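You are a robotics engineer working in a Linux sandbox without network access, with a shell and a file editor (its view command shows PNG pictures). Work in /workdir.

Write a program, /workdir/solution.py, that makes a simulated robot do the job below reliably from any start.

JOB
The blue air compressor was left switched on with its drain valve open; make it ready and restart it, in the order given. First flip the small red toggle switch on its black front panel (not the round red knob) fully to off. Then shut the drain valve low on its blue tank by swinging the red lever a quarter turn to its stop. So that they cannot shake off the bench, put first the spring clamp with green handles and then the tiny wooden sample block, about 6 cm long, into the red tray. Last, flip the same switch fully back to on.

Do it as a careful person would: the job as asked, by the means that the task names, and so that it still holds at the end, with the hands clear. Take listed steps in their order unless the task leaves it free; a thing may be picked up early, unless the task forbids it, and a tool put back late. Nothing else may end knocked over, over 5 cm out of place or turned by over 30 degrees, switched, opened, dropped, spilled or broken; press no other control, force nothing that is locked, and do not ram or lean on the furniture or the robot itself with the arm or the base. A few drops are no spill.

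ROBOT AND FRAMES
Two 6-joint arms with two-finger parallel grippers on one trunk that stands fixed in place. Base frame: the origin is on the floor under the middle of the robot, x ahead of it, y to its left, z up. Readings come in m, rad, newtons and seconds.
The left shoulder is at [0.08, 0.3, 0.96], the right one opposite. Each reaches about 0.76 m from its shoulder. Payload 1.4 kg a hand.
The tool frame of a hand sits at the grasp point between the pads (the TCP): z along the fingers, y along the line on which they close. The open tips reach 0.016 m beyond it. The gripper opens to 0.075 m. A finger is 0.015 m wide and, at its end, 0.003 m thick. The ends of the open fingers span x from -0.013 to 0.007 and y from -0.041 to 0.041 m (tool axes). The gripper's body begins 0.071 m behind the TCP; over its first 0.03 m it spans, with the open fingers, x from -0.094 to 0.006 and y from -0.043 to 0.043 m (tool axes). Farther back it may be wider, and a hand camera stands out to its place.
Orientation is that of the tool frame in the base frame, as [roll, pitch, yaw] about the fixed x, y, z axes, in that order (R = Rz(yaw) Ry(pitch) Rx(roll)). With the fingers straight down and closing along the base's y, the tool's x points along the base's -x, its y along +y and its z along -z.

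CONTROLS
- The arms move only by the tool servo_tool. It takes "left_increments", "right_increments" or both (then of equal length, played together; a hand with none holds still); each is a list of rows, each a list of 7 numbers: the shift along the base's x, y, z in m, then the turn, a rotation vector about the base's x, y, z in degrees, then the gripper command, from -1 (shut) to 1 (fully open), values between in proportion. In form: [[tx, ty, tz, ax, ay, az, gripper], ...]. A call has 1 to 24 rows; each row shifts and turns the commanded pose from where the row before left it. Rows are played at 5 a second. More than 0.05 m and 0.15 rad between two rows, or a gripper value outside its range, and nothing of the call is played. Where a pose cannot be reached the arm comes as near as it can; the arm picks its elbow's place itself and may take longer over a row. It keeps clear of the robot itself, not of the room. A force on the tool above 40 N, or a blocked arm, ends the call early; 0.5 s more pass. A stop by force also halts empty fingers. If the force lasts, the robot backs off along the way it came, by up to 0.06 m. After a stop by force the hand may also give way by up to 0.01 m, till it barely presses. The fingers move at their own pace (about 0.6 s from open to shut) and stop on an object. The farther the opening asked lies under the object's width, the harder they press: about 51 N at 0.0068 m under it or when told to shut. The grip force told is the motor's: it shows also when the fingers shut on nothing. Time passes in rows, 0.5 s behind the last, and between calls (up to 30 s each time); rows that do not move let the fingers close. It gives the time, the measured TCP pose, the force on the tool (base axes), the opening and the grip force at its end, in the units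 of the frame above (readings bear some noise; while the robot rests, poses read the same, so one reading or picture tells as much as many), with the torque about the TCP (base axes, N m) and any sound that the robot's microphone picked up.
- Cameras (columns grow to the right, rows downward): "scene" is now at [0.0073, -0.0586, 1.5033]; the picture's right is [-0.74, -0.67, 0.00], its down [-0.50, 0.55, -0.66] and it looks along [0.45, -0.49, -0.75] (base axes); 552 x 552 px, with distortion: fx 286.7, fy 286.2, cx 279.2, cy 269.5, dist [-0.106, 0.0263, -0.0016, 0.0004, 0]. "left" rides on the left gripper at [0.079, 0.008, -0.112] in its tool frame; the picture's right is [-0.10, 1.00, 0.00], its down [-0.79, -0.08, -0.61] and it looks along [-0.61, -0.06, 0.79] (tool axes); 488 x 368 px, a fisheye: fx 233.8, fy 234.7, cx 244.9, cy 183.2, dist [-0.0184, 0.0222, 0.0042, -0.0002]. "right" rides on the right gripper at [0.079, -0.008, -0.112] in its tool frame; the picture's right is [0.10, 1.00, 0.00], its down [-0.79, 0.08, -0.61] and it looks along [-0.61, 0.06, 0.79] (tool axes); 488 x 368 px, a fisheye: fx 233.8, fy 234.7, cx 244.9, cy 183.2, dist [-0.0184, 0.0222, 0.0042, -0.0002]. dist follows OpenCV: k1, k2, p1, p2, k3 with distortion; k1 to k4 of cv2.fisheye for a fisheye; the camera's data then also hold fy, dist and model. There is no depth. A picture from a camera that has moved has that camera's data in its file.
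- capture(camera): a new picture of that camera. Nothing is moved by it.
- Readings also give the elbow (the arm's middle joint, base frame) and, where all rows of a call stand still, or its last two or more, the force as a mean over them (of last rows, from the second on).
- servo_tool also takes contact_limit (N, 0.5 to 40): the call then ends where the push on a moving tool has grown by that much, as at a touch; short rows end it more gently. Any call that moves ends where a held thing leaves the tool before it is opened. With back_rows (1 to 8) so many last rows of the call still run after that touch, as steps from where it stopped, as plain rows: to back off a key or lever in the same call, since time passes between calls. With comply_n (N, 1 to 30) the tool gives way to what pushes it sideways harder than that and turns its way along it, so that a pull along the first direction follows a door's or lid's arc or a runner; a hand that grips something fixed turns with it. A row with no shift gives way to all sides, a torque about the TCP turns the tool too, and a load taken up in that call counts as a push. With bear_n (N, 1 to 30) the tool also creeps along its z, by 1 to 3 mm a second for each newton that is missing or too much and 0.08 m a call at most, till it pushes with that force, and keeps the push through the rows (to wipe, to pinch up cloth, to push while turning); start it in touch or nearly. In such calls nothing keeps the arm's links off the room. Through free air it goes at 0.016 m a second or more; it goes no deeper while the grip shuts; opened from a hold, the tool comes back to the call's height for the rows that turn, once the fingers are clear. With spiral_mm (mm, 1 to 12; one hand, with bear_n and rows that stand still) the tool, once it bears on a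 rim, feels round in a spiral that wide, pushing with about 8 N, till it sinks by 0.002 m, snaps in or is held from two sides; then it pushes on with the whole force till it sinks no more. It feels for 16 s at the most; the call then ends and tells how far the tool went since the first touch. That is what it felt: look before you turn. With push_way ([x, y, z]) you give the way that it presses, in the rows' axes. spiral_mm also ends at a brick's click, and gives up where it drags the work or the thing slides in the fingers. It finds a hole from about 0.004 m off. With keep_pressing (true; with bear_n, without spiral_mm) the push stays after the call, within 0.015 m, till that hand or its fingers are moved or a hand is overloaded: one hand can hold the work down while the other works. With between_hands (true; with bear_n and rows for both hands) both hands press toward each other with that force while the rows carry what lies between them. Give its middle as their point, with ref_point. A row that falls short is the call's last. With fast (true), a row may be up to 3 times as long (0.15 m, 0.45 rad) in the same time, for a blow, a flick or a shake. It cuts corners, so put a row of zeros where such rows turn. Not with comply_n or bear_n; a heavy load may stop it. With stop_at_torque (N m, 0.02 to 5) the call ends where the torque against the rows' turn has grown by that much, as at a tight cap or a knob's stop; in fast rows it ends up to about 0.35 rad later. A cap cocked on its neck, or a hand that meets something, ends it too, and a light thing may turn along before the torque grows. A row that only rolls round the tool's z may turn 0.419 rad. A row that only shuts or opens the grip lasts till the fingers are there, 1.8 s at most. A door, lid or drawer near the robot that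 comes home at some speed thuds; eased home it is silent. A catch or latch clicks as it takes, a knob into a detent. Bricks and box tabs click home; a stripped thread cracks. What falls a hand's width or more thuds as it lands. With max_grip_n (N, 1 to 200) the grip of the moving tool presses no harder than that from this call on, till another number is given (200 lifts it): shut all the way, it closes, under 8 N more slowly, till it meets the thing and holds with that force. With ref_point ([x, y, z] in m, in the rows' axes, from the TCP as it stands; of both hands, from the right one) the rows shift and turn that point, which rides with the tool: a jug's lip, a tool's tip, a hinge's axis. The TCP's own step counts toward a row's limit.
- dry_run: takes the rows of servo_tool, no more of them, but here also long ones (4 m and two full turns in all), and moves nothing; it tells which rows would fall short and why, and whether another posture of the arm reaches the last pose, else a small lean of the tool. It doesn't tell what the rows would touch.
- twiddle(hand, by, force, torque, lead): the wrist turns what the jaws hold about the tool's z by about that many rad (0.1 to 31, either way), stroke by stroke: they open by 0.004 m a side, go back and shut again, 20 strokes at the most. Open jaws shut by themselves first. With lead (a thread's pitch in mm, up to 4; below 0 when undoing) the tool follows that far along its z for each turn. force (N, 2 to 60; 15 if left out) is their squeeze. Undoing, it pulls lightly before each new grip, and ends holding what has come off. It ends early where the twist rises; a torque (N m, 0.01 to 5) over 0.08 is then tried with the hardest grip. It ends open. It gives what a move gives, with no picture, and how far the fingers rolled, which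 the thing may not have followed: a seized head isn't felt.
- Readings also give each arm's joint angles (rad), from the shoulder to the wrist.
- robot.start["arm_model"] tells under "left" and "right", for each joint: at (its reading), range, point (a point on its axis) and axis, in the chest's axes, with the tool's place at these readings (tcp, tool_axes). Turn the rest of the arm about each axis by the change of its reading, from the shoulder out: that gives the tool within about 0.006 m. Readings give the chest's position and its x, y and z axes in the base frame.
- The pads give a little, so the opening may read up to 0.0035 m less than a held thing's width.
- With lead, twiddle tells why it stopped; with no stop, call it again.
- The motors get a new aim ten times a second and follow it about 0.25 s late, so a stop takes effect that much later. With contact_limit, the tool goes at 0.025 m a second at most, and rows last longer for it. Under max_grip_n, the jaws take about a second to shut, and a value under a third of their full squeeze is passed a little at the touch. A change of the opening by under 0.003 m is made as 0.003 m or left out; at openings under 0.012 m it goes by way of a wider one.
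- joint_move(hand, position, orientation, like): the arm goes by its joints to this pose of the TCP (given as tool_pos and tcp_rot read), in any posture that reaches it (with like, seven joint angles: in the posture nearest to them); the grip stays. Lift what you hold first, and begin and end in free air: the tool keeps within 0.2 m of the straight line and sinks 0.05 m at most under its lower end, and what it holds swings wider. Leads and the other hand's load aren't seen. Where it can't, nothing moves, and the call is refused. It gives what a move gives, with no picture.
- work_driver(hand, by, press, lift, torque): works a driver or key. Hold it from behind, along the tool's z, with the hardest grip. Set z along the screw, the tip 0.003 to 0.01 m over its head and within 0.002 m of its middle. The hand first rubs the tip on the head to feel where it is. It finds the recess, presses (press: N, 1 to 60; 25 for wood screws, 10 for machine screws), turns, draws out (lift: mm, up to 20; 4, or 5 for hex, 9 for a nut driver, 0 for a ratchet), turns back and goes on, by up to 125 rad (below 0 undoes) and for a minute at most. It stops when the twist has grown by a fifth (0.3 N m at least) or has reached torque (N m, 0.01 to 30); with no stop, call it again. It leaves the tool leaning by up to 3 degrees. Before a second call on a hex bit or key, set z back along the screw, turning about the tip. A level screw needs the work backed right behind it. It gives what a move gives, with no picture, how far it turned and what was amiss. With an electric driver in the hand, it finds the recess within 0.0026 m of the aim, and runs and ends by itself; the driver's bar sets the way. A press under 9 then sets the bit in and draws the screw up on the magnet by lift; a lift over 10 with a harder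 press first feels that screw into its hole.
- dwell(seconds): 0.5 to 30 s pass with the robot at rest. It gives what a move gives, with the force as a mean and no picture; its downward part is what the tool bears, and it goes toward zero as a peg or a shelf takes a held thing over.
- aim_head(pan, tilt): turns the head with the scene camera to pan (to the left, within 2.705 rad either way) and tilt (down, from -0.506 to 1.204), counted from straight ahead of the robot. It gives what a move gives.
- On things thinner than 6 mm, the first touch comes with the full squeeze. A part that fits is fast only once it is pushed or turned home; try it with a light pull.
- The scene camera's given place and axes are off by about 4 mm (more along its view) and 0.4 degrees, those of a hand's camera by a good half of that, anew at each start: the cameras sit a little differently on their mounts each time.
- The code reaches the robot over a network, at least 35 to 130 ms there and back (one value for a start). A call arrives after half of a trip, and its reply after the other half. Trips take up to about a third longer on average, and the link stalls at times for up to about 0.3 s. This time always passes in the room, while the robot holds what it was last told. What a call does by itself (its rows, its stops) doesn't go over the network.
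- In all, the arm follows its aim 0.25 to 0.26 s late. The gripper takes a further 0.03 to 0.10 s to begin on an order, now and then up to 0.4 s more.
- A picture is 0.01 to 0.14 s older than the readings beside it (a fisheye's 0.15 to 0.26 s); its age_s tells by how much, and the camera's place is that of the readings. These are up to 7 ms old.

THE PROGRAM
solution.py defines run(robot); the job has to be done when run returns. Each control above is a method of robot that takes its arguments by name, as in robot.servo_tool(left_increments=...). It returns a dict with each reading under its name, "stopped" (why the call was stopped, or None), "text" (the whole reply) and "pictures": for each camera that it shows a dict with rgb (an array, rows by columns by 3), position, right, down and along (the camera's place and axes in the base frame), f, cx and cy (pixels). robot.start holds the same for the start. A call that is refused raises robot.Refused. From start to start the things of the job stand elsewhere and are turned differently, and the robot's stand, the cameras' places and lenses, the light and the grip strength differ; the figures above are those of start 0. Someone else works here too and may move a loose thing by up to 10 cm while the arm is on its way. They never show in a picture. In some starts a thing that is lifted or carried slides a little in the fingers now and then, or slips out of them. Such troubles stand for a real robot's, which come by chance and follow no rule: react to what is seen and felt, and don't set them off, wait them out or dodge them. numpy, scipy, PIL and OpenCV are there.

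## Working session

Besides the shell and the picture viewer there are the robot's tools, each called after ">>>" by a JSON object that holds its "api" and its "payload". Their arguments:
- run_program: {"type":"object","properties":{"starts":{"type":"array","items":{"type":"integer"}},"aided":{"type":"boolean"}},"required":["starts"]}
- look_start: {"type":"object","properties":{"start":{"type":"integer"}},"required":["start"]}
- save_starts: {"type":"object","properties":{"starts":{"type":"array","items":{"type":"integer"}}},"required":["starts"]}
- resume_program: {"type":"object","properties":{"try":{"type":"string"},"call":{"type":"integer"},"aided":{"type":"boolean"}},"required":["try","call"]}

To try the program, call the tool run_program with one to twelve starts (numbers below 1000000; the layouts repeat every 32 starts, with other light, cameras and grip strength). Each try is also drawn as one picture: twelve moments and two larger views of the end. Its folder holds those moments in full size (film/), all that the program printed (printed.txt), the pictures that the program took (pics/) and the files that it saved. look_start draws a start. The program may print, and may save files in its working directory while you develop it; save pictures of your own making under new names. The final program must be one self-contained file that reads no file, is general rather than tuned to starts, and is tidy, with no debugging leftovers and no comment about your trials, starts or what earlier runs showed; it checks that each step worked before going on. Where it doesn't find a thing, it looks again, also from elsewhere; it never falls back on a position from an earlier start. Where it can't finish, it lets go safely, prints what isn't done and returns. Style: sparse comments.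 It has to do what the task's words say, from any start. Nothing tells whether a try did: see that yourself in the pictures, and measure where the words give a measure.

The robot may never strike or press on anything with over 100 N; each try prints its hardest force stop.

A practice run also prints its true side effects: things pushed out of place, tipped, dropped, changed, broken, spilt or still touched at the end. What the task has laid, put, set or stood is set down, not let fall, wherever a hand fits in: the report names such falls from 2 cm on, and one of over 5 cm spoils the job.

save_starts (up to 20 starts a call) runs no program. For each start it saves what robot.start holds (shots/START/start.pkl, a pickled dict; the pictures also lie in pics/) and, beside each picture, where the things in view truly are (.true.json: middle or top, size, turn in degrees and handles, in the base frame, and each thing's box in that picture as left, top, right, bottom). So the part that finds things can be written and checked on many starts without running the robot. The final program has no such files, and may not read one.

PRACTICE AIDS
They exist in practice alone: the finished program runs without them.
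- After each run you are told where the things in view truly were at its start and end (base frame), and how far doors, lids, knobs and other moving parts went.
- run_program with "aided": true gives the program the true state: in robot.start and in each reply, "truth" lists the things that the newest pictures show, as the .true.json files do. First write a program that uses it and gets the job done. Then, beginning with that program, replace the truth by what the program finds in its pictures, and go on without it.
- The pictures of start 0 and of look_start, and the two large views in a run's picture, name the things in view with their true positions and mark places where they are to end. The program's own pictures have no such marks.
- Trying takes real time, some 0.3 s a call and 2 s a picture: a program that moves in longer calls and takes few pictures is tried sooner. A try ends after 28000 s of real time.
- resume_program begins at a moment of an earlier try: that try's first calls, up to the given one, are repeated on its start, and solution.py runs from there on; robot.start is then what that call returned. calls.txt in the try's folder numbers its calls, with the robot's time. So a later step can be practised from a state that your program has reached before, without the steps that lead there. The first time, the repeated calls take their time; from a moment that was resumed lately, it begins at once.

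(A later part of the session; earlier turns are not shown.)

```bash
cd /workdir; cat dev/parts/50_arm.py dev/parts/60_world.py
```

```text
class Trouble(Exception):
    """A step cannot be done."""


class Arm:
    """One arm. `read` holds its joint readings; `error`, which the hand camera measures, makes them true."""

    FRICTION = np.array([4, 14, 8, 6, 5, 3]) * 1e-3
    STIFFNESS = np.array([80, 80, 80, 10, 10, 10])
    DOUBT = np.array([12, 15, 20, 45, 35, 35]) * 1e-3

    def __init__(self, robot, side):
        self.robot, self.side, self.sign = robot, side, 1 if side == 'left' else -1
        self.chain = Chain(robot.start['arm_model'][side], np.array(robot.start['chest position']))
        self.error, self.grip = np.zeros(6), 1.0
        self.load, self.origin = [], None  # the parts of a held thing in the tool frame, and where it was taken
        self.note(robot.start)
        self.aim, self.adrift = self.read.copy(), False
        self.drag = np.array([-self.FRICTION, self.FRICTION])  # how far each joint trails its aim, either way
        view, (p, R) = View(robot.start['pictures'][side]), self.pose()
        self.camera = view.moved(R.T @ (view.p - p), R.T @ view.R)

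    def note(self, reply):
        R = Rotation.from_euler('xyz', reply[self.side + '_tcp_rot']).as_matrix()
        self.read = self.chain.ik(np.array(reply[self.side + '_tool_pos']), R)[0]
        self.width, self.reply = reply[self.side + '_width'], reply
        self.force = np.array(reply[self.side + '_ft_force'])  # dev

    @property
    def q(self):
        return self.read + self.error

    def pose(self):
        return self.chain.fk(self.q)

    def solve(self, p, R):
        """Joint angles for poses, and the angle that is left to the nearest joint limit."""
        q, beyond = self.chain.ik(p, R)
        spare = np.minimum(q - self.error - self.chain.low - [0, 0, 0.25, 0, 0, 0], self.chain.high - q + self.error)
        return q, np.where(beyond > 0, -1.0, spare.min(-1))

    def raised(self, q, height):
        """The shoulder alone lifts the hand: nearly straight up, and within reach from any posture."""
        radius = np.linalg.norm((self.chain.fk(q)[0] - self.chain.base)[..., :2], axis=-1) - self.chain.links[0]
        return q - (height / radius)[..., None] * np.eye(6)[1]

    def gaps(self, q, opening, poses, without=()):
        """Distance of fingers and of the rest to the things' boxes, and the height of the rest over the bench."""
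        p, R = self.chain.fk(q)
        fingers, rest = hand_points(opening)
        fingers, rest = carried(np.vstack([fingers, *self.load]), p, R), carried(rest, p, R)
        joints = self.chain.joints(q)
        links = np.stack([joints[..., 1, :] * (1 - t) + joints[..., 2, :] * t for t in (0.0, 0.4, 0.7, 1.0)] +
                         [joints[..., 3, :] + 0.01 * UP], -2)
        return (distance(fingers, poses, without).min(-1),
                np.minimum(distance(rest, poses, without).min(-1), distance(links, poses, without).min(-1) - LINK_RADIUS),
                np.minimum(rest[..., 2].min(-1), links[..., 2].min(-1) - LINK_RADIUS) - BENCH)

    def between(self, knots, step):
        """Joint angles along a path, the TCP going about `step` from one to the next."""
        out = [knots[0]]
        for a, b in zip(knots[:-1], knots[1:]):
            p, R = self.chain.fk(np.linspace(a, b, 9))
            turns = Rotation.from_matrix(R[1:] @ np.swapaxes(R[:-1], 1, 2)).magnitude()
            length = 8 * max(np.linalg.norm(np.diff(p, axis=0), axis=1).max(), 0.3 * turns.max())
            out += list(np.linspace(a, b, int(length / step) + 2)[1:])
        return np.array(out)

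    def play(self, aims, step=0.035, **options):
        """Leads the motors' aim through these readings. False if the robot stopped on the way."""
        aims = np.clip(aims, self.chain.low + [0.01, 0.01, 0.15, 0.01, 0.01, 0.01], self.chain.high - 0.01)
        p, R = self.chain.fk(self.between([self.aim, *aims], step))
        turns = Rotation.from_matrix(R[1:] @ np.swapaxes(R[:-1], 1, 2)).as_rotvec(degrees=True)
        rows = np.c_[np.diff(p, axis=0), turns, np.full(len(turns), self.grip)]
        for part in np.array_split(rows, (len(rows) + 23) // 24):
            reply = self.robot.servo_tool(**{self.side + '_increments': part.tolist()}, **options)
            self.note(reply)
            if reply['stopped']:
                self.aim, self.adrift = self.read.copy(), True
                trace('STOPPED', reply['stopped'])  # dev
                return False
        self.aim = aims[-1]
        return True

    def off(self, reading):
        """How far the hand is from where it would be at these readings: shift and turn."""
        p, R = self.chain.fk(np.array([self.read, reading]))
        return np.array([np.linalg.norm(p[0] - p[1]), Rotation.from_matrix(R[0] @ R[1].T).magnitude()])

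    def go(self, *path, step=0.035, within=None):
        """Moves through true joint angles, each aimed ahead by what friction holds it back. False if it is blocked."""
        path = np.array(path) - self.error
        for attempt in range(5 if within else 1):
            start, lead, aims = self.read, self.aim - self.read, []
            for a, b in zip([start, *path], path):
                lead = np.select([b - a > 0.002, b - a < -0.002],
                                 [np.maximum(lead, self.drag[1]), np.minimum(lead, self.drag[0])], lead)
                aims += [a + lead, b + lead]
            if not self.play(aims, step):
                return False
            lag, moved = self.aim - self.read, self.read - start
            trace('  go', self.side[0], attempt, np.round((self.chain.fk(self.read)[0] - self.chain.fk(path[-1])[0]) * 1000, 1), '%.1f deg' % (self.off(path[-1])[1] / DEG), 'moved', np.round(moved * 1000), 'lag', np.round(lag * 1000), level=2)  # dev
            if (self.off(self.aim) > (0.04, 0.09)).any():
                trace('BLOCKED')  # dev
                self.play([self.read])
                return False
            if len(path) == 1 and np.abs(moved).max() < 0.4:
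                self.drag += 0.5 * (lag - self.drag) * (np.outer([-1, 1], moved) > 0.003)
            if within and (self.off(path[-1]) < (within, 12 * within)).all():
                break
            path = path[-1:]
        return True

    def press(self, force):
        """Pushes with the fingertips by setting each joint's aim off as far as its stiffness asks."""
        p, R = self.chain.fk(self.read + np.vstack([np.zeros(6), 1e-5 * np.eye(6)]))
        tips = p + R @ TIP
        self.play([self.read + (tips[1:] - tips[0]) / 1e-5 @ force / self.STIFFNESS], step=0.02)

    def recover(self):
        """After a stop the motors' aim is not known; a move by the joints, in free air, sets it anew."""
        if self.adrift:
            keys = {'position': '_tool_pos', 'orientation': '_tcp_rot', 'like': '_joint angles'}
            try:
                reply = self.robot.joint_move(hand=self.side, **{k: self.reply[self.side + v] for k, v in keys.items()})
            except self.robot.Refused:
                return
            self.aim, self.adrift = self.read.copy(), False
            self.note(reply)

    def close_in(self, q):
        """Goes forward to `q`. What it then lacks in depth is hardly made up, for the tips may be touching."""
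        p, R = self.chain.fk(q)
        if not self.go(q, step=0.008):
            return False
        lacking = max((p - self.pose()[0]) @ R[:, 2] - 0.002, 0)
        return lacking < 0.007 and self.go(self.solve(p - lacking * R[:, 2], R)[0], within=0.004)

    def draw_back(self, way):
        p, R = self.pose()
        self.go(self.solve(p - way * R[:, 2], R)[0], step=0.02)

    def set_grip(self, width):
        self.grip = float(np.clip(2 * width / 0.075 - 1, -1, 1))

    def open_to(self, width, **options):
        self.set_grip(width)
        self.play([self.aim], **options)

    def travel(self, goal, poses, within=None):
        """Goes to `goal` over the things on the bench, raising both ends of the way as much as is needed."""
        self.recover()
        start, routes = self.q, []
        for up, down in itertools.product((0.0, 0.05, 0.12, 0.22), repeat=2):
            a, b = self.raised(start, up), self.raised(goal, down)
            for fold in (0.0, 0.5):
                middle = (a + b) / 2 + fold * np.array([0, -1.0, 0.8, 0, 0, 0])
                knots = [start] + [a] * (up > 0) + [middle] * (fold > 0) + [b] * (down > 0) + [goal]
                if (np.array(knots[1:-1]).reshape(-1, 6) > self.chain.high - 0.03).any():
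                    continue
                q = self.between(knots, 0.02)
                fingers, rest, height = self.gaps(q, self.width, poses)
                p, R = self.chain.fk(q)
                tips = carried(np.vstack([TIP, *self.load]), p, R)[..., 2].min(-1) - BENCH
                away = np.minimum(*(np.linalg.norm((p - end)[:, :2], axis=1) for end in p[[0, -1]]))
                gap = np.minimum(np.minimum(fingers, rest), np.where(away > 0.03, np.minimum(tips, height) - CLUTTER, 1))
                routes.append((short(gap, 0.045).sum() + 0.004 * len(q), gap.min() - min(gap[0], gap[-1], 0.02), knots))
        _, margin, knots = min(routes, key=lambda route: route[0] + 100 * (route[1] < -0.008))
        trace(' travel', self.side, len(knots), 'cost %.2f margin %.3f' % (_, margin), level=2)  # dev
        if margin < -0.008:
            raise Trouble('no free way for the %s arm' % self.side)
        if not self.go(*knots[1:], within=within):
            raise Trouble('the %s arm was stopped on its way' % self.side)

    def views(self, view):
        """A picture of the hand camera as a function that gives its View for any joint angles."""
        view = view.moved(self.camera.p, self.camera.R).without(hand_parts(self.width)[:3] + self.load, 4)

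        def at(q):
            p, R = self.chain.fk(q)
            return view.moved(p + R @ view.p, R @ view.R)
        return at

    def look(self):
        """A new picture, as a function that gives its View for any joint error."""
        self.note(self.robot.dwell(seconds=0.5))
        at, read = self.views(View(self.robot.capture(camera=self.side)['pictures'][self.side])), self.read
        return lambda error: at(read + error)

    def measured(self, views, marks):
        """The joint error with which shapes of known place fit a picture best."""
        fits = [refine(lambda x: (views(x), marks), guess, self.error, self.DOUBT, (20, 14, 10, 6, 4, 3))
                for guess in (self.error, align(views, self.error, self.DOUBT, marks))]
        return max(fits, key=lambda x: np.dot(*match(views(x), marks)) - 0.02 * (((x - self.error) / self.DOUBT) ** 2).sum())

    def vantage(self, q, shape, poses):
        """Joint angles that hover near `q` and bring as much of a shape into sight as can be."""
        (p, R), at = self.chain.fk(q), self.views(self.camera)
        shift, height = np.array(list(itertools.product((-0.03, 0.0, 0.03, 0.06, 0.09), (HOVER, HOVER + 0.03)))).T
        q, spare = self.solve(p + np.outer(shift, R[:, 0] * [1, 1, 0]) / np.hypot(*R[:2, 0]), R)
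        q = self.raised(q, height)
        fingers, rest, height_of_rest = self.gaps(q, 0.075, poses)
        sight = [np.mean([match(view.moved(view.p + [*off, 0], view.R), shape)[1] for off in grid(0.02, 0.02)[::2]])
                 for view in map(at, q)]
        cost = 2 * height + np.abs(shift) / 2 + 2 * short(np.minimum(fingers, rest), 0.035) + (spare < 0.04) * 10
        return q[(cost + short(height_of_rest, CLUTTER) - sight).argmin()]

    def lookout(self, place, poses):
        """The cost and the joint angles for seeing all round a place from as steeply above as can be."""
        heading = np.arctan2(*(place - self.chain.base[:2])[::-1])
        slant, yaw, pitch, roll = DEG * np.array(list(itertools.product(
            range(0, 41, 10), range(-40, 41, 20), range(30, 91, 10), range(-110, 111, 55)))).T
        R = tool_rot(heading + yaw, pitch, roll)
        p = np.r_[place, BENCH] + 0.27 * (rot(2, heading) @ rot(1, -slant))[..., 2] - R @ self.camera.p
        q, spare = self.solve(p, R)
        view, around = self.camera.without(hand_parts(self.width)[:3], 4), grid(0.09, 0.045) + place
        hidden = sample(view.hidden.astype(np.float32), view.project((np.c_[around, np.full(25, BENCH)] - p[:, None]) @ R), 1.0)
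        cost = 3 * hidden.mean(1) + slant + 0.1 * np.abs(q - self.q).max(1) + 10 * (spare < 0.05)
        best = np.argsort(cost)[:80]
        cost = cost[best] + 10 * short(np.min(self.gaps(q[best], self.width, poses), 0), 0.04)
        return cost.min(), q[best[cost.argmin()]]

    def hidden_in(self, view):
        joints = self.chain.joints(self.q)
        cube = box(*[(-0.034, 0.034)] * 3) @ rot(2, self.q[0]).T
        links = np.vstack([np.linspace(a, b, 6) for a, b in zip(joints[:-1], joints[1:])])[:, None] + cube
        parts = [*links, *(carried(part, *self.pose()) for part in hand_parts(self.width))]
        return view.without([part for part in parts if ((part - view.p) @ view.R[:, 2]).min() > 0.05], 4)


class World:
    """What is known of the bench: poses (x, y, yaw) of its things and the angles of switch and lever."""

    def __init__(self, robot):
        self.robot, self.arms = robot, [Arm(robot, side) for side in ('left', 'right')]
        self.poses, self.forms, self.angles = {}, {}, np.array([SWITCH_THROW, np.pi / 2])
        self.refuted = []  # places where the head camera saw a thing and the hand camera did not
        self.failed = {name: [] for name in FORMS}  # poses at which a thing did not come to lie flat
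        self.mended = dict.fromkeys(FORMS, 0)  # how often a thing in the tray was to be taken up again
        self.handled, self.laid, self.edge, self.timber_score = set(), set(), -1.0, 0.66
        self.eye = self.without_arms(View(robot.start['pictures']['scene']))
        self.centre = self.eye.onto_level(self.eye.p + self.eye.R[:, 2], BENCH)

    def rest(self, arm):
        """A posture high up and off to the side of the work."""
        dx, dy = self.centre - arm.chain.base[:2]
        return np.array([np.clip(np.arctan2(dy, dx) + arm.sign * 70 * DEG, -1.6, 1.6), -0.5, 1.75, 0.55, 0, 0])

    def wake(self):
        for arm in self.arms:
            p, R = arm.pose()
            lifted = arm.solve(p + np.linspace(0, max(BENCH + 0.1 - p[2], 0), 3)[1:, None] * UP, R)[0]
            arm.go(*lifted, arm.raised(lifted[-1], 0.12), np.r_[arm.q[0], self.rest(arm)[1:]], self.rest(arm))

    def employ(self, arm):
        """Parks all arms but this one."""
        for other in self.arms:
            if other is not arm and np.abs(other.q - self.rest(other)).max() > 0.25:
                other.travel(self.rest(other), self.poses)

    def overview(self, spot):
        """A picture of the head camera, aimed at a spot on the bench."""
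        self.robot.aim_head(pan=float(np.arctan2(spot[1], spot[0])),
                            tilt=float(min(np.arctan2(self.eye.p[2] - BENCH, np.hypot(*spot)), 1.2)))
        self.robot.dwell(seconds=0.5)
        return self.without_arms(View(self.robot.capture(camera='scene')['pictures']['scene']))

    def without_arms(self, view):
        for arm in self.arms:
            view = arm.hidden_in(view)
        return view

    def survey(self):
        """Finds compressor and tray with the head camera, and the timber that stands in the way."""
        first = self.centre
        for turn in (0.0, 0.3, -0.3, 0.7, -0.7, 1.2, -1.2):
            self.centre = rot(2, turn)[:2, :2] @ first
            self.employ(None)
            pose = find_compressor(self.overview(self.centre), compressor_shape(*self.angles))
            if pose is None:
                continue
            self.poses['compressor'], self.centre = pose, placed(np.array([-0.26, -0.03, 0]), pose)[:2]
            self.employ(None)
            view = self.overview(rot(2, turn / 2)[:2, :2] @ self.centre)
            if self.get_bearings(view):
                self.mind_timber(self.eye)
                for name in FORMS:
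                    self.spot(view, self.looks_of(name), 0.62)
                return
        raise Trouble('compressor and tray were not found')

    def get_bearings(self, view):
        """Places compressor, bench edge, tray and timber by a picture of the head camera. False if it shows no tray."""
        shape, old = compressor_shape(*self.angles), self.poses['compressor']
        self.shift_to(refine(lambda x: (view, at_pose(shape, x)), old, old, (0.02, 0.02, 0.05)))
        self.edge = bench_edge(view, self.poses['compressor'])
        if not self.spot(view, [TRAY], 0.6):
            return False
        self.mind_timber(view)
        return True

    def shift_to(self, compressor):
        """The things keep their places to the compressor when a camera sees that a little elsewhere."""
        shift = (compressor - self.poses['compressor']) * [1, 1, 0]
        self.poses = {name: pose + shift for name, pose in self.poses.items()} | {'compressor': compressor}

    def mind_timber(self, view):
        if self.timber_score < 0.8:
            self.timber_score = self.spot(view, [TIMBER], self.timber_score) or self.timber_score

    def looks_of(self, name):
        return FORMS[name] if name in self.handled else FORMS[name][:1]

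    def keep(self, thing, pose):
        if thing is TRAY and 'tray' in self.poses:
            for name in FORMS.keys() & self.poses:
                if self.in_tray(self.poses[name]):
                    self.poses[name] = self.poses[name] + [*(pose - self.poses['tray'])[:2], 0]
        self.forms[thing.name], self.poses[thing.name] = thing, pose
        if thing.name == 'clamp' and 'block' in self.poses and distance(np.r_[self.poses['block'][:2], BENCH], {'clamp': pose}) <= 0:
            del self.poses['block']

    def others(self, *names):
        """The parts of the things on the bench but these."""
        shapes = {key: thing.shape for key, thing in self.forms.items() if key not in names}
        shapes['compressor'] = [(None, HOUSING), (None, TANK)]
        return [placed(corners, self.poses[key]) for key in shapes.keys() & self.poses for _, corners in shapes[key]]

    def in_tray(self, places, slack=0.0):
        x, y, yaw = self.poses['tray']
        return (np.abs((places[..., :2] - [x, y]) @ rot(2, yaw)[:2, :2]) - slack < TRAY_FLOOR_HALF).all(-1)

    def from_edge(self, places):
        x, y, yaw = self.poses['compressor']
        return (places[..., :2] - [x, y]) @ [np.cos(yaw), np.sin(yaw)] - self.edge

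    def floor(self, pose):
        return TRAY_FLOOR * self.in_tray(pose)

    def edges(self, thing, pose):
        """The parts of a thing that it is fitted by, raised if it lies in the tray."""
        lift = self.floor(pose) * UP if thing.grips else 0.0
        return [(channel, corners + lift) for channel, corners in thing.shape[:thing.known_by]]

    def propped(self, thing, pose):
        """Whether a thing could rest in a tipped pose: it touches something, and is not in the bench or high above it."""
        corners = placed(thing.corners(), pose)
        points = np.linspace(corners[:, None], corners[None], 5).reshape(-1, 3)
        return -0.012 < corners[:, 2].min() - BENCH < TRAY_TOP + 0.012 and distance(points, self.poses, [thing.name]).min() < 0.015

    def belief(self, view, thing, pose):
        """The rating of a thing at a pose, without what stands in front of it; 0 where it cannot be."""
        if self.from_edge(pose) < 0:
            return 0.0
        if not thing.grips:
            return rating(view, thing, pose)
        ends = placed(np.vstack([np.vstack([c, c.mean(0)]) for _, c in self.edges(thing, pose)]), pose)
        if thing.tip and not self.propped(thing, pose):
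            return 0.0
        sight = (view.p - ends) / np.linalg.norm(view.p - ends, axis=1, keepdims=True)
        rays = ends + np.arange(0, 0.12, 0.004)[:, None, None] * sight
        screens = [placed(piece, self.poses[name]) for name in self.forms.keys() & self.poses.keys() - {thing.name, 'block'}
                   for ranges, outside in box_distances(rays, name, self.poses[name]) if outside.min() < 0
                   for piece in pieces(*ranges)]
        return rating(view.without(screens + self.others(thing.name, 'tray', 'timber', 'block'), 0), thing, pose, self.floor(pose))

    def spot(self, view, forms, least, not_at=()):
        """Looks for a thing all over the work place. Its rating, or 0 if it is not found."""
        name, found = forms[0].name, [(0.0, 0.0, None, None)]
        beyond = [] if view.fisheye else [placed(box((self.edge - 0.02, self.edge - 0.3), (y, y + 0.1), (0,)),
                                                 self.poses['compressor']) for y in np.arange(-0.5, 0.5, 0.1)]
        areas = [(view.without(beyond + (self.others(name) if name != 'tray' else []), 1), self.centre, 0.36)]
        if forms[0].grips:
            areas.append((view.without(self.others(name, 'tray'), 0), self.poses['tray'][:2], 0.12))
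        for rank, thing in enumerate(forms):
            for part, centre, reach in areas:
                for pose in candidates(part, thing, centre, reach, 0.12):
                    pose = fitted(part, self.edges(thing, pose), pose)
                    if all(np.hypot(*(pose - p)[:2]) > 0.03 for p in not_at):
                        score = self.belief(part, thing, pose)
                        far = max(np.hypot(*(pose[:2] - self.centre)) - 0.25, 0)
                        found.append((score - far - 0.1 * (rank > 0) if score > least else 0.0, score, thing, pose))
            if max(entry[0] for entry in found) > 0.7:
                break
        merit, score, thing, pose = max(found, key=lambda entry: entry[0])
        trace('spot', name, np.round(sorted((f[0] for f in found), reverse=True)[:4], 2), versus(name, pose))  # dev
        if merit > 0:
            self.keep(thing, pose)
            snap(view, [at_pose(thing.shape, pose)], name)  # dev
        return score if merit > 0 else 0.0

    def landmarks(self, arm, views, with_tray):
        """The known things that a hand's picture shows, and the arm's error as measured by them."""
        compressor = at_pose(compressor_shape(*self.angles), self.poses['compressor'])[2:]
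        for marks in [at_pose(TRAY.shape, self.poses['tray']) + compressor] * with_tray + [compressor]:
            if match(views(arm.error), marks)[1].sum() > 0.35:
                error = arm.measured(views, marks)
                clear, sight = match(views(error), marks)
                sure = clear @ sight > 1.2 if marks is compressor else clear[0] > 0.75 and sight[0] > 0.3
                if sure and np.abs((error - arm.error) / arm.DOUBT).max() < 3:
                    return marks, error
        return [], arm.error

    def look_down(self, arm, forms, near, reach=0.13):
        """Looks for a thing with the hand camera, and measures the arm's error by it and by its neighbours."""
        views, name = arm.look(), forms[0].name
        marks, error = self.landmarks(arm, views, name != 'tray')
        searched = views(error).without(self.others(name, 'tray', 'clamp', 'block'), 2)

        def fit(thing, pose, doubt=(0.006, 0.006, 0.06), reach=22 if name == 'tray' else 10, marks=marks, error=error):
            guess, doubt = np.r_[error, pose, thing.tip], np.r_[arm.DOUBT, doubt, (0.3, 0.3, 0.02)[:len(thing.tip)]]
            x = refine(lambda x: (views(x[:6]), at_pose(self.edges(thing.tipped(x[9:]), pose), x[6:9]) + marks),
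                       guess, guess, doubt, [r for r in (45, 30, 22, 15, 10, 7, 5, 3, 2) if r <= reach])
            thing, x = thing.tipped(x[9:]), x[:9]
            expected = np.hypot(*(x[6:8] - near[:2])) < 0.025 and abs(wrap(x[8] - near[2], thing.period)) < 0.2
            return self.belief(views(x[:6]), thing, x[6:]) + 0.15 * expected, thing, x

        best = fit(self.forms.get(name, forms[0]), near)
        if name == 'tray' and best[0] < 0.9:
            alone = fit(TRAY, near, marks=[], error=arm.measured(views, at_pose(TRAY.shape, near)))
            best = max(best, alone, key=lambda entry: entry[0])
        if name == 'clamp' and best[0] < 1:
            best = max(best, fit(best[1], near, reach=45), key=lambda entry: entry[0])
        for thing in forms:
            if best[0] < 0.85:
                fits = [fit(thing, pose, (0.05, 0.05, 0.5)) for pose in candidates(searched, thing, near[:2], reach, 0.045)]
                best = max(best, *fits, key=lambda entry: entry[0] - 0.1 * (entry[1] is not forms[0]))
        score, thing, x = best
        if score < 0.62:
            trace('look', name, 'NOT SEEN %.2f' % score); snap(views(error), [marks] * bool(marks), 'miss')  # dev
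            return False
        x[8] = near[2] + wrap(x[8] - near[2], thing.period)
        trace('look', name, arm.side, '%.2f' % score, np.round(np.array(thing.tip) * [57, 57, 1000][:len(thing.tip)]), 'EDGE' * (thing is CLAMP_ON_EDGE), 'marks %d' % len(marks), np.round(x[:6] * 1000), 'dp', np.round((arm.chain.fk(arm.read + x[:6])[0] - arm.chain.fk(arm.read)[0]) * 1000), 'change', np.round((x[6:] - near) * [1000, 1000, 57]), versus(name, x[6:]))  # dev
        snap(views(x[:6]), [at_pose(self.edges(thing, x[6:]), x[6:]) + marks], name)  # dev
        arm.error = x[:6]
        self.keep(thing, x[6:])
        self.mind_timber(views(arm.error))
        return True

    def look_over(self, name, near):
        """Looks for a thing from above a place, with the hand that gets there best."""
        (cost, q), arm = min(((arm.lookout(near[:2], self.poses), arm) for arm in self.arms), key=lambda o: o[0][0])
        trace('lookout', arm.side, '%.2f' % cost, np.round(q, 2))  # dev
        if cost > 4:
            return False
        self.employ(arm)
        arm.travel(q, self.poses)
        return self.look_down(arm, self.looks_of(name), near, 0.17)

    def confirm(self, name):
        """Looks from above for a thing whose place is in doubt, and strikes that place off if it is not there."""
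        if not self.look_over(name, self.poses[name]):
            self.refuted.append(self.poses.pop(name))
        return name in self.poses

    def look_at_panel(self, arm):
        """Measures the arm's error against the compressor, and reads switch and lever."""
        views, guess = arm.look(), np.r_[0.8 * arm.error, self.poses['compressor'], self.angles]
        doubt = np.r_[arm.DOUBT, 0.006, 0.006, 0.02, 0.4, 0.4]

        def model(x):
            return views(x[:6]), at_pose(compressor_shape(*x[9:]), x[6:9])
        x = refine(model, np.r_[arm.measured(views, model(guess)[1][2:]), guess[6:]], guess, doubt, (12, 8, 6, 4))
        for part, control in enumerate((SWITCH, VALVE)):
            trials = [np.r_[x[:9 + part], angle, x[10 + part:]] for angle in np.linspace(*control.ends, 13)]
            x = max(trials, key=lambda trial: redness(*model(trial), part))
        guess[9:] = x[9:]
        x = refine(model, x, guess, doubt, (5, 4, 3, 2))
        clear, sight = match(*model(x))
        snap(model(x)[0], [model(x)[1]], 'panel')  # dev
        trace('panel', arm.side, np.round(x[:6] * 1000), 'dp', np.round((arm.chain.fk(arm.read + x[:6])[0] - arm.chain.fk(arm.read)[0]) * 1000), 'angles', np.round(x[9:] / DEG, 1), 'true', now('compressor switch'), now('tank drain valve'), np.round(clear, 1), np.round(sight[:2], 1))  # dev
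        if clear @ sight < 1.2:
            return np.zeros(2, bool)
        read = (clear[:2] > 0.55) & (sight[:2] > 0.4)
        arm.error, self.angles = x[:6], np.where(read, x[9:], self.angles)
        self.shift_to(x[6:9])
        return read
```

```bash
cd /workdir; cat dev/parts/70_controls.py dev/parts/90_run.py dev/harness.py
```

```text
# The arms are too soft to push switch or lever over, but they twist well: each is pinched and turned about its axis.

class Control(NamedTuple):
    name: str
    part: int
    ends: tuple
    slack: float  # how near to an end it must be seen
    snaps: bool
    pivot: np.ndarray
    axis: tuple
    points: tuple  # where the handle points at angle 0
    radius: float  # where it is pinched
    size: tuple  # its length and width between the pads
    pad: float  # how far beyond the TCP the pads take it
    lead: float  # how far the jaws may be turned ahead of it
    box: tuple
    pitches: range
    rolls: range


SWITCH = Control('switch', 0, (-SWITCH_THROW, SWITCH_THROW), 12 * DEG, True, SWITCH_PIVOT, (0, 1, 0), (-1, 0, 0),
                 0.016, (0.02, 0.007), 0.008, 27 * DEG, PADDLE_BOX, range(-20, 21, 2), range(-95, -84, 5))
VALVE = Control('valve', 1, (0.0, np.pi / 2), 4 * DEG, False, VALVE_PIVOT, (-1, 0, 0), (0, -1, 0),
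                0.019, (0.048, 0.0124), 0.006, 82 * DEG, LEVER_BOX, range(8, 33, 4), range(-112, -69, 6))
STAND_OFF = 0.055


def plan_stroke(world, control, goal, most_lead):
    """The arm, the opening, the turning axis and the poses (p, R) of the best stroke toward `goal`."""
    pose, angle = world.poses['compressor'], np.clip(world.angles[control.part], *control.ends)
    frame, pivot = rot(2, pose[2]), placed(control.pivot, pose)
    along = frame @ Rotation.from_rotvec(angle * np.array(control.axis)).apply(control.points)
    axis = frame @ control.axis * (1 if goal > np.mean(control.ends) else -1)
    yaw, pitch, roll, swivel = np.array(list(itertools.product(
        range(-35, 26, 5), control.pitches, control.rolls, (0, 1)))).T
    R = frame @ tool_rot(yaw * DEG, pitch * DEG, roll * DEG)
    lead = wrap(np.arctan2(-R[..., 1] @ along, R[..., 1] @ np.cross(axis, along)) - 0.7, np.pi) + 0.7
    askew = np.abs(R[..., 1] @ axis)
    keep = (lead > 0) & (lead < most_lead) & (askew < 0.37)
    dislike = 3 * askew ** 2 + (yaw * DEG) ** 2 + 0.2 * swivel
    R, lead, swivel, dislike = (values[keep, None] for values in (R, lead, swivel, dislike))
    opening = min(0.072, np.dot(control.size, [np.sin(lead.max()), np.cos(lead.max())]) + 0.022)
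    turns = np.arange(0, abs(goal - angle) + 0.27, 0.1)
    if control.snaps:  # the squeeze draws the paddle in line with the jaws, and it goes the last bit by itself
        dislike = dislike + 10 * np.maximum(abs(goal - angle) - 0.15 - turns - lead, 0) + turns
    else:
        dislike = dislike + 3 * (turns[-1] - turns)
    swing = Rotation.from_rotvec(turns[:, None] * axis).as_matrix()
    # The handle can swivel between the pads, which lets the fingers keep their heading.
    heading = apply(np.swapaxes(swing @ R, -1, -2), R[..., 2])
    R = swing @ R @ rot(1, swivel * np.arctan2(heading[..., 0], heading[..., 2]))
    p = pivot + control.radius * swing @ along - R @ [-0.002, 0, control.pad]
    best = (np.inf,)
    for arm in world.arms:
        q, spare = arm.solve(p, R)
        back, spare_back = arm.solve(p - STAND_OFF * R[..., 2], R)
        fine = np.cumprod((spare > 0.03) & (spare_back > 0.03), 1) > 0
        fingers, rest, height = np.minimum(*(arm.gaps(j[fine], opening, world.poses, [control.box]) for j in (q, back)))
        cost = np.full(fine.shape, np.inf)
        cost[fine] = np.where((fingers > 0) & (rest > 0.004) & (height > 0.012), 0, np.inf)
        cost[fine] += 3 * short(rest, 0.025) + 2 * short(height, 0.04) + 2 * short(fingers, 0.006) + short(spare[fine], 0.2)
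        cost = np.maximum.accumulate(cost, 1) + dislike
        cost[:, :2] = np.inf
        k, last = np.unravel_index(cost.argmin(), cost.shape)
        if cost[k, last] < best[0]:
            best = cost[k, last], arm, opening, axis, p[k, :last + 1], R[k, :last + 1]
            note = 'stroke %s %s from %.0f: cost %.2f ypr %s sw %d lead %.0f turn %.0f open %.3f gaps %s' % (control.name, arm.side, angle / DEG, cost[k, last], np.round(Rotation.from_matrix(frame.T @ R[k, 0] @ LEVEL.T).as_euler('ZYX', degrees=True)), swivel[k, 0], lead[k, 0] / DEG, turns[last] / DEG, opening, np.round(np.min(arm.gaps(q[k, :last + 1], opening, world.poses, [control.box]), 1) * 1000))  # dev
    if best[0] == np.inf:
        raise Trouble('the %s is out of reach' % control.name)
    trace(note)  # dev
    return best[1:]


def twist(arm, stroke, axis, limit):
    """Takes a pinched handle through the stroke's joint angles. True if it would not follow."""
    start = arm.read - stroke[0]
    for before, q in zip(stroke, stroke[1:]):
        moved = arm.play([start + q + np.clip(q - before, -1.3 * arm.FRICTION, 1.3 * arm.FRICTION)], step=0.02)
        behind = Rotation.from_matrix(arm.chain.fk(arm.aim)[1] @ arm.chain.fk(arm.read)[1].T).as_rotvec() @ axis
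        trace('  twist %.3f' % behind, 'width', arm.width, 'lag', np.round((arm.aim - arm.read) * 1000), arm.force)  # dev
        if behind > limit or not moved:
            return True
    return False


def set_control(world, control, goal):
    """Turns a control to one of its ends, stroke by stroke, until the hand camera shows it there."""
    twist_limit, most_lead = 0.125, control.lead
    for _ in range(9):
        angle, planned = world.angles[control.part], world.poses['compressor']
        arm, opening, axis, places, axes = plan_stroke(world, control, goal, most_lead)

        def joints(back=0.0):
            p, R = shifted(places, axes, planned, world.poses['compressor'])
            return arm.solve(p - back * R[..., 2], R)[0]

        def inspect():
            for back in (0.0, 0.03, -0.02):
                if back:
                    arm.go(joints(STAND_OFF + back)[0])
                if world.look_at_panel(arm)[control.part]:
                    return world.angles[control.part]
            raise Trouble('the %s cannot be made out' % control.name)

        world.employ(arm)
        arm.set_grip(opening)
        arm.travel(joints(STAND_OFF)[0], world.poses)
        if abs(inspect() - angle) > 0.3:
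            if abs(world.angles[control.part] - goal) < control.slack:
                return
            continue
        arm.go(joints(0.028)[0], within=0.002)
        world.look_at_panel(arm)
        arm.go(joints(0.028)[0], within=0.002)
        if not arm.close_in(joints()[0]):
            arm.draw_back(0.03)
            continue
        arm.open_to(0.0, max_grip_n=200)
        trace('pinched', arm.width, 'force', arm.force)  # dev
        first = arm.pose()[1]
        stalled = arm.width > 0.003 and twist(arm, joints(), axis, twist_limit)
        turned = Rotation.from_matrix(arm.pose()[1] @ first.T).as_rotvec() @ axis
        arm.play([arm.read])
        arm.open_to(min(arm.width + 0.018, opening))
        if control.snaps:
            arm.draw_back(0.006)
            arm.press(4.5 * np.sign(goal) * UP)
            trace('pressed', np.round((arm.aim - arm.read) * 1000), arm.force)  # dev
            arm.play([arm.read])
        arm.draw_back(0.045)
        arm.recover()
        arm.go(joints(STAND_OFF)[0])
        world.angles[control.part] = goal if control.snaps else max(angle - turned, goal)
        if abs(inspect() - goal) < control.slack:
            return
        twist_limit = min(twist_limit + 0.03 * stalled, 0.2)
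        most_lead = max(most_lead - 0.15 * control.snaps, 0.15)
    raise Trouble('the %s did not get to its stop' % control.name)


def run(robot):
    world = World(robot)
    steps = [('switch off', set_control, SWITCH, -SWITCH_THROW), ('drain valve shut', set_control, VALVE, 0.0),
             ('clamp into the tray', put_in_tray, 'clamp'), ('block into the tray', put_in_tray, 'clamp', 'block'),
             ('switch on', set_control, SWITCH, SWITCH_THROW)]
    world.wake()
    for _ in range(4):
        try:
            let_go(world)
            world.survey()
            while steps:
                label, action, *arguments = steps[0]
                action(world, *arguments)
                print('Done:', label)
                steps.pop(0)
            break
        except (Trouble, robot.Refused) as trouble:
            print('Trouble:', trouble)
    try:
        let_go(world)
        world.employ(None)
    except (Trouble, robot.Refused) as trouble:
        print('Trouble:', trouble)
    if steps:
        print('Not done:', ', '.join(step[0] for step in steps))


import pickle, time
np.set_printoptions(precision=3, suppress=True, linewidth=170)
VERBOSE = 1
LIMIT = [420]
STATE = {'truth': {}, 't': 0.0, 'n': 0, 'pic': 0, 'log': []}


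def trace(*a, level=1):
    line = '[%3d %5.1f] ' % (STATE['n'], STATE['t']) + ' '.join(str(x) for x in a)
    with open('trace.txt', 'a') as f:
        f.write(line + '\n')
    if level <= VERBOSE - 1:
        print(line)


def true_poses(T):
    o = {}
    if 'tank drain valve' in T:
        v = T['tank drain valve']; yaw = np.arctan2(-v['axis'][1], -v['axis'][0]); o['compressor'] = np.r_[np.array(v['pivot'][:2]) + rot(2, yaw)[:2, :2] @ [0.005, 0.06], yaw]
    for k, n in (('tray', 'reject tray'), ('block', 'oak sample'), ('timber', 'newel block')):
        if n in T: o[k] = np.r_[T[n]['centre'][:2], T[n]['yaw'] * DEG]
    if 'spring clamp' in T:
        t = T['spring clamp']; y = t['yaw'] * DEG; o['clamp'] = np.r_[np.array(t['centre'][:2]) - rot(2, y)[:2, :2] @ [-0.0129, 0.0218], y]
    return o


def versus(name, pose):
    T = true_poses(STATE['truth'])
    if name not in T or pose is None: return np.round(pose, 3) if pose is not None else ''
    d = pose - T[name]
    return 'off %.0f %.0f %.0f' % (d[0] * 1000, d[1] * 1000, wrap(d[2], 2 * np.pi if name == 'clamp' else np.pi) / DEG)


def now(name):
    return STATE['truth'].get(name, {}).get('now')


def snap(view, shapes, tag):
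    im = view.rgb[:, :, ::-1].copy()
    im[view.hidden > 0] = (im[view.hidden > 0] * 0.8 + [30, 0, 30]).astype(np.uint8)
    for sh in shapes:
        o = Outline(view, sh, 3); uv, n = o.drawn(sh, view.project)
        for p in uv[::2]:
            if np.abs(p).max() < 2000: cv2.circle(im, tuple((p * 16).astype(int)), 10, (0, 255, 255), -1, cv2.LINE_AA, 4)
    cv2.imwrite('fit_%03d_%s.jpg' % (STATE['n'], tag), im, [cv2.IMWRITE_JPEG_QUALITY, 92])


class Spy:
    def __init__(self, robot):
        self._r, self.start, self.Refused = robot, robot.start, robot.Refused
        self._see(robot.start)

    def _see(self, r):
        for t in r.get('truth') or []: STATE['truth'][t['name']] = t
        STATE['t'] = r.get('t', STATE['t'])

    def __getattr__(self, name):
        f = getattr(self._r, name)
        def call(**kw):
            if STATE['n'] > LIMIT[0]: raise SystemExit('dev call limit')
            r = f(**kw); STATE['n'] += 1; self._see(r)
            extra = {k: v for k, v in r.items() if not (k.startswith(('left', 'right', 'chest', 'head')) or k in ('t', 'text', 'truth', 'pictures', 'stopped', 'stops so far'))}
            if extra or r.get('stopped'): trace('   !', name, extra, r.get('stopped'), level=2)
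            if name == 'capture': STATE['pic'] = r
            if name == 'dwell': STATE['dwell'] = r
            STATE['log'].append((name, {k: v for k, v in kw.items()}, {k: v for k, v in r.items() if k != 'pictures'}))
            return r
        return call


def spied(run):
    def go(robot):
        try:
            run(Spy(robot))
        finally:
            pickle.dump(STATE['log'], open('log.pkl', 'wb'))
    return go


_look_down = World.look_down


def _recorded(self, arm, forms, near, *a):
    state = dict(poses=dict(self.poses), side=arm.side, error=arm.error.copy(), load=list(arm.load), name=forms[0].name, near=near.copy(), edge=self.edge, angles=self.angles.copy(), forms={k: (v.level() is CLAMP_ON_EDGE, v.tip) for k, v in self.forms.items()}, camera=(arm.camera.p, arm.camera.R))
    out = _look_down(self, arm, forms, near, *a)
    state.update(pic={'pictures': STATE['pic']['pictures']}, dwell={k: v for k, v in STATE['dwell'].items() if k != 'pictures'}, true=true_poses(STATE['truth']), clamp=STATE['truth'].get('spring clamp'))
    pickle.dump(state, open('look_%03d.pkl' % STATE['n'], 'wb'))
    return out


World.look_down = _recorded
```

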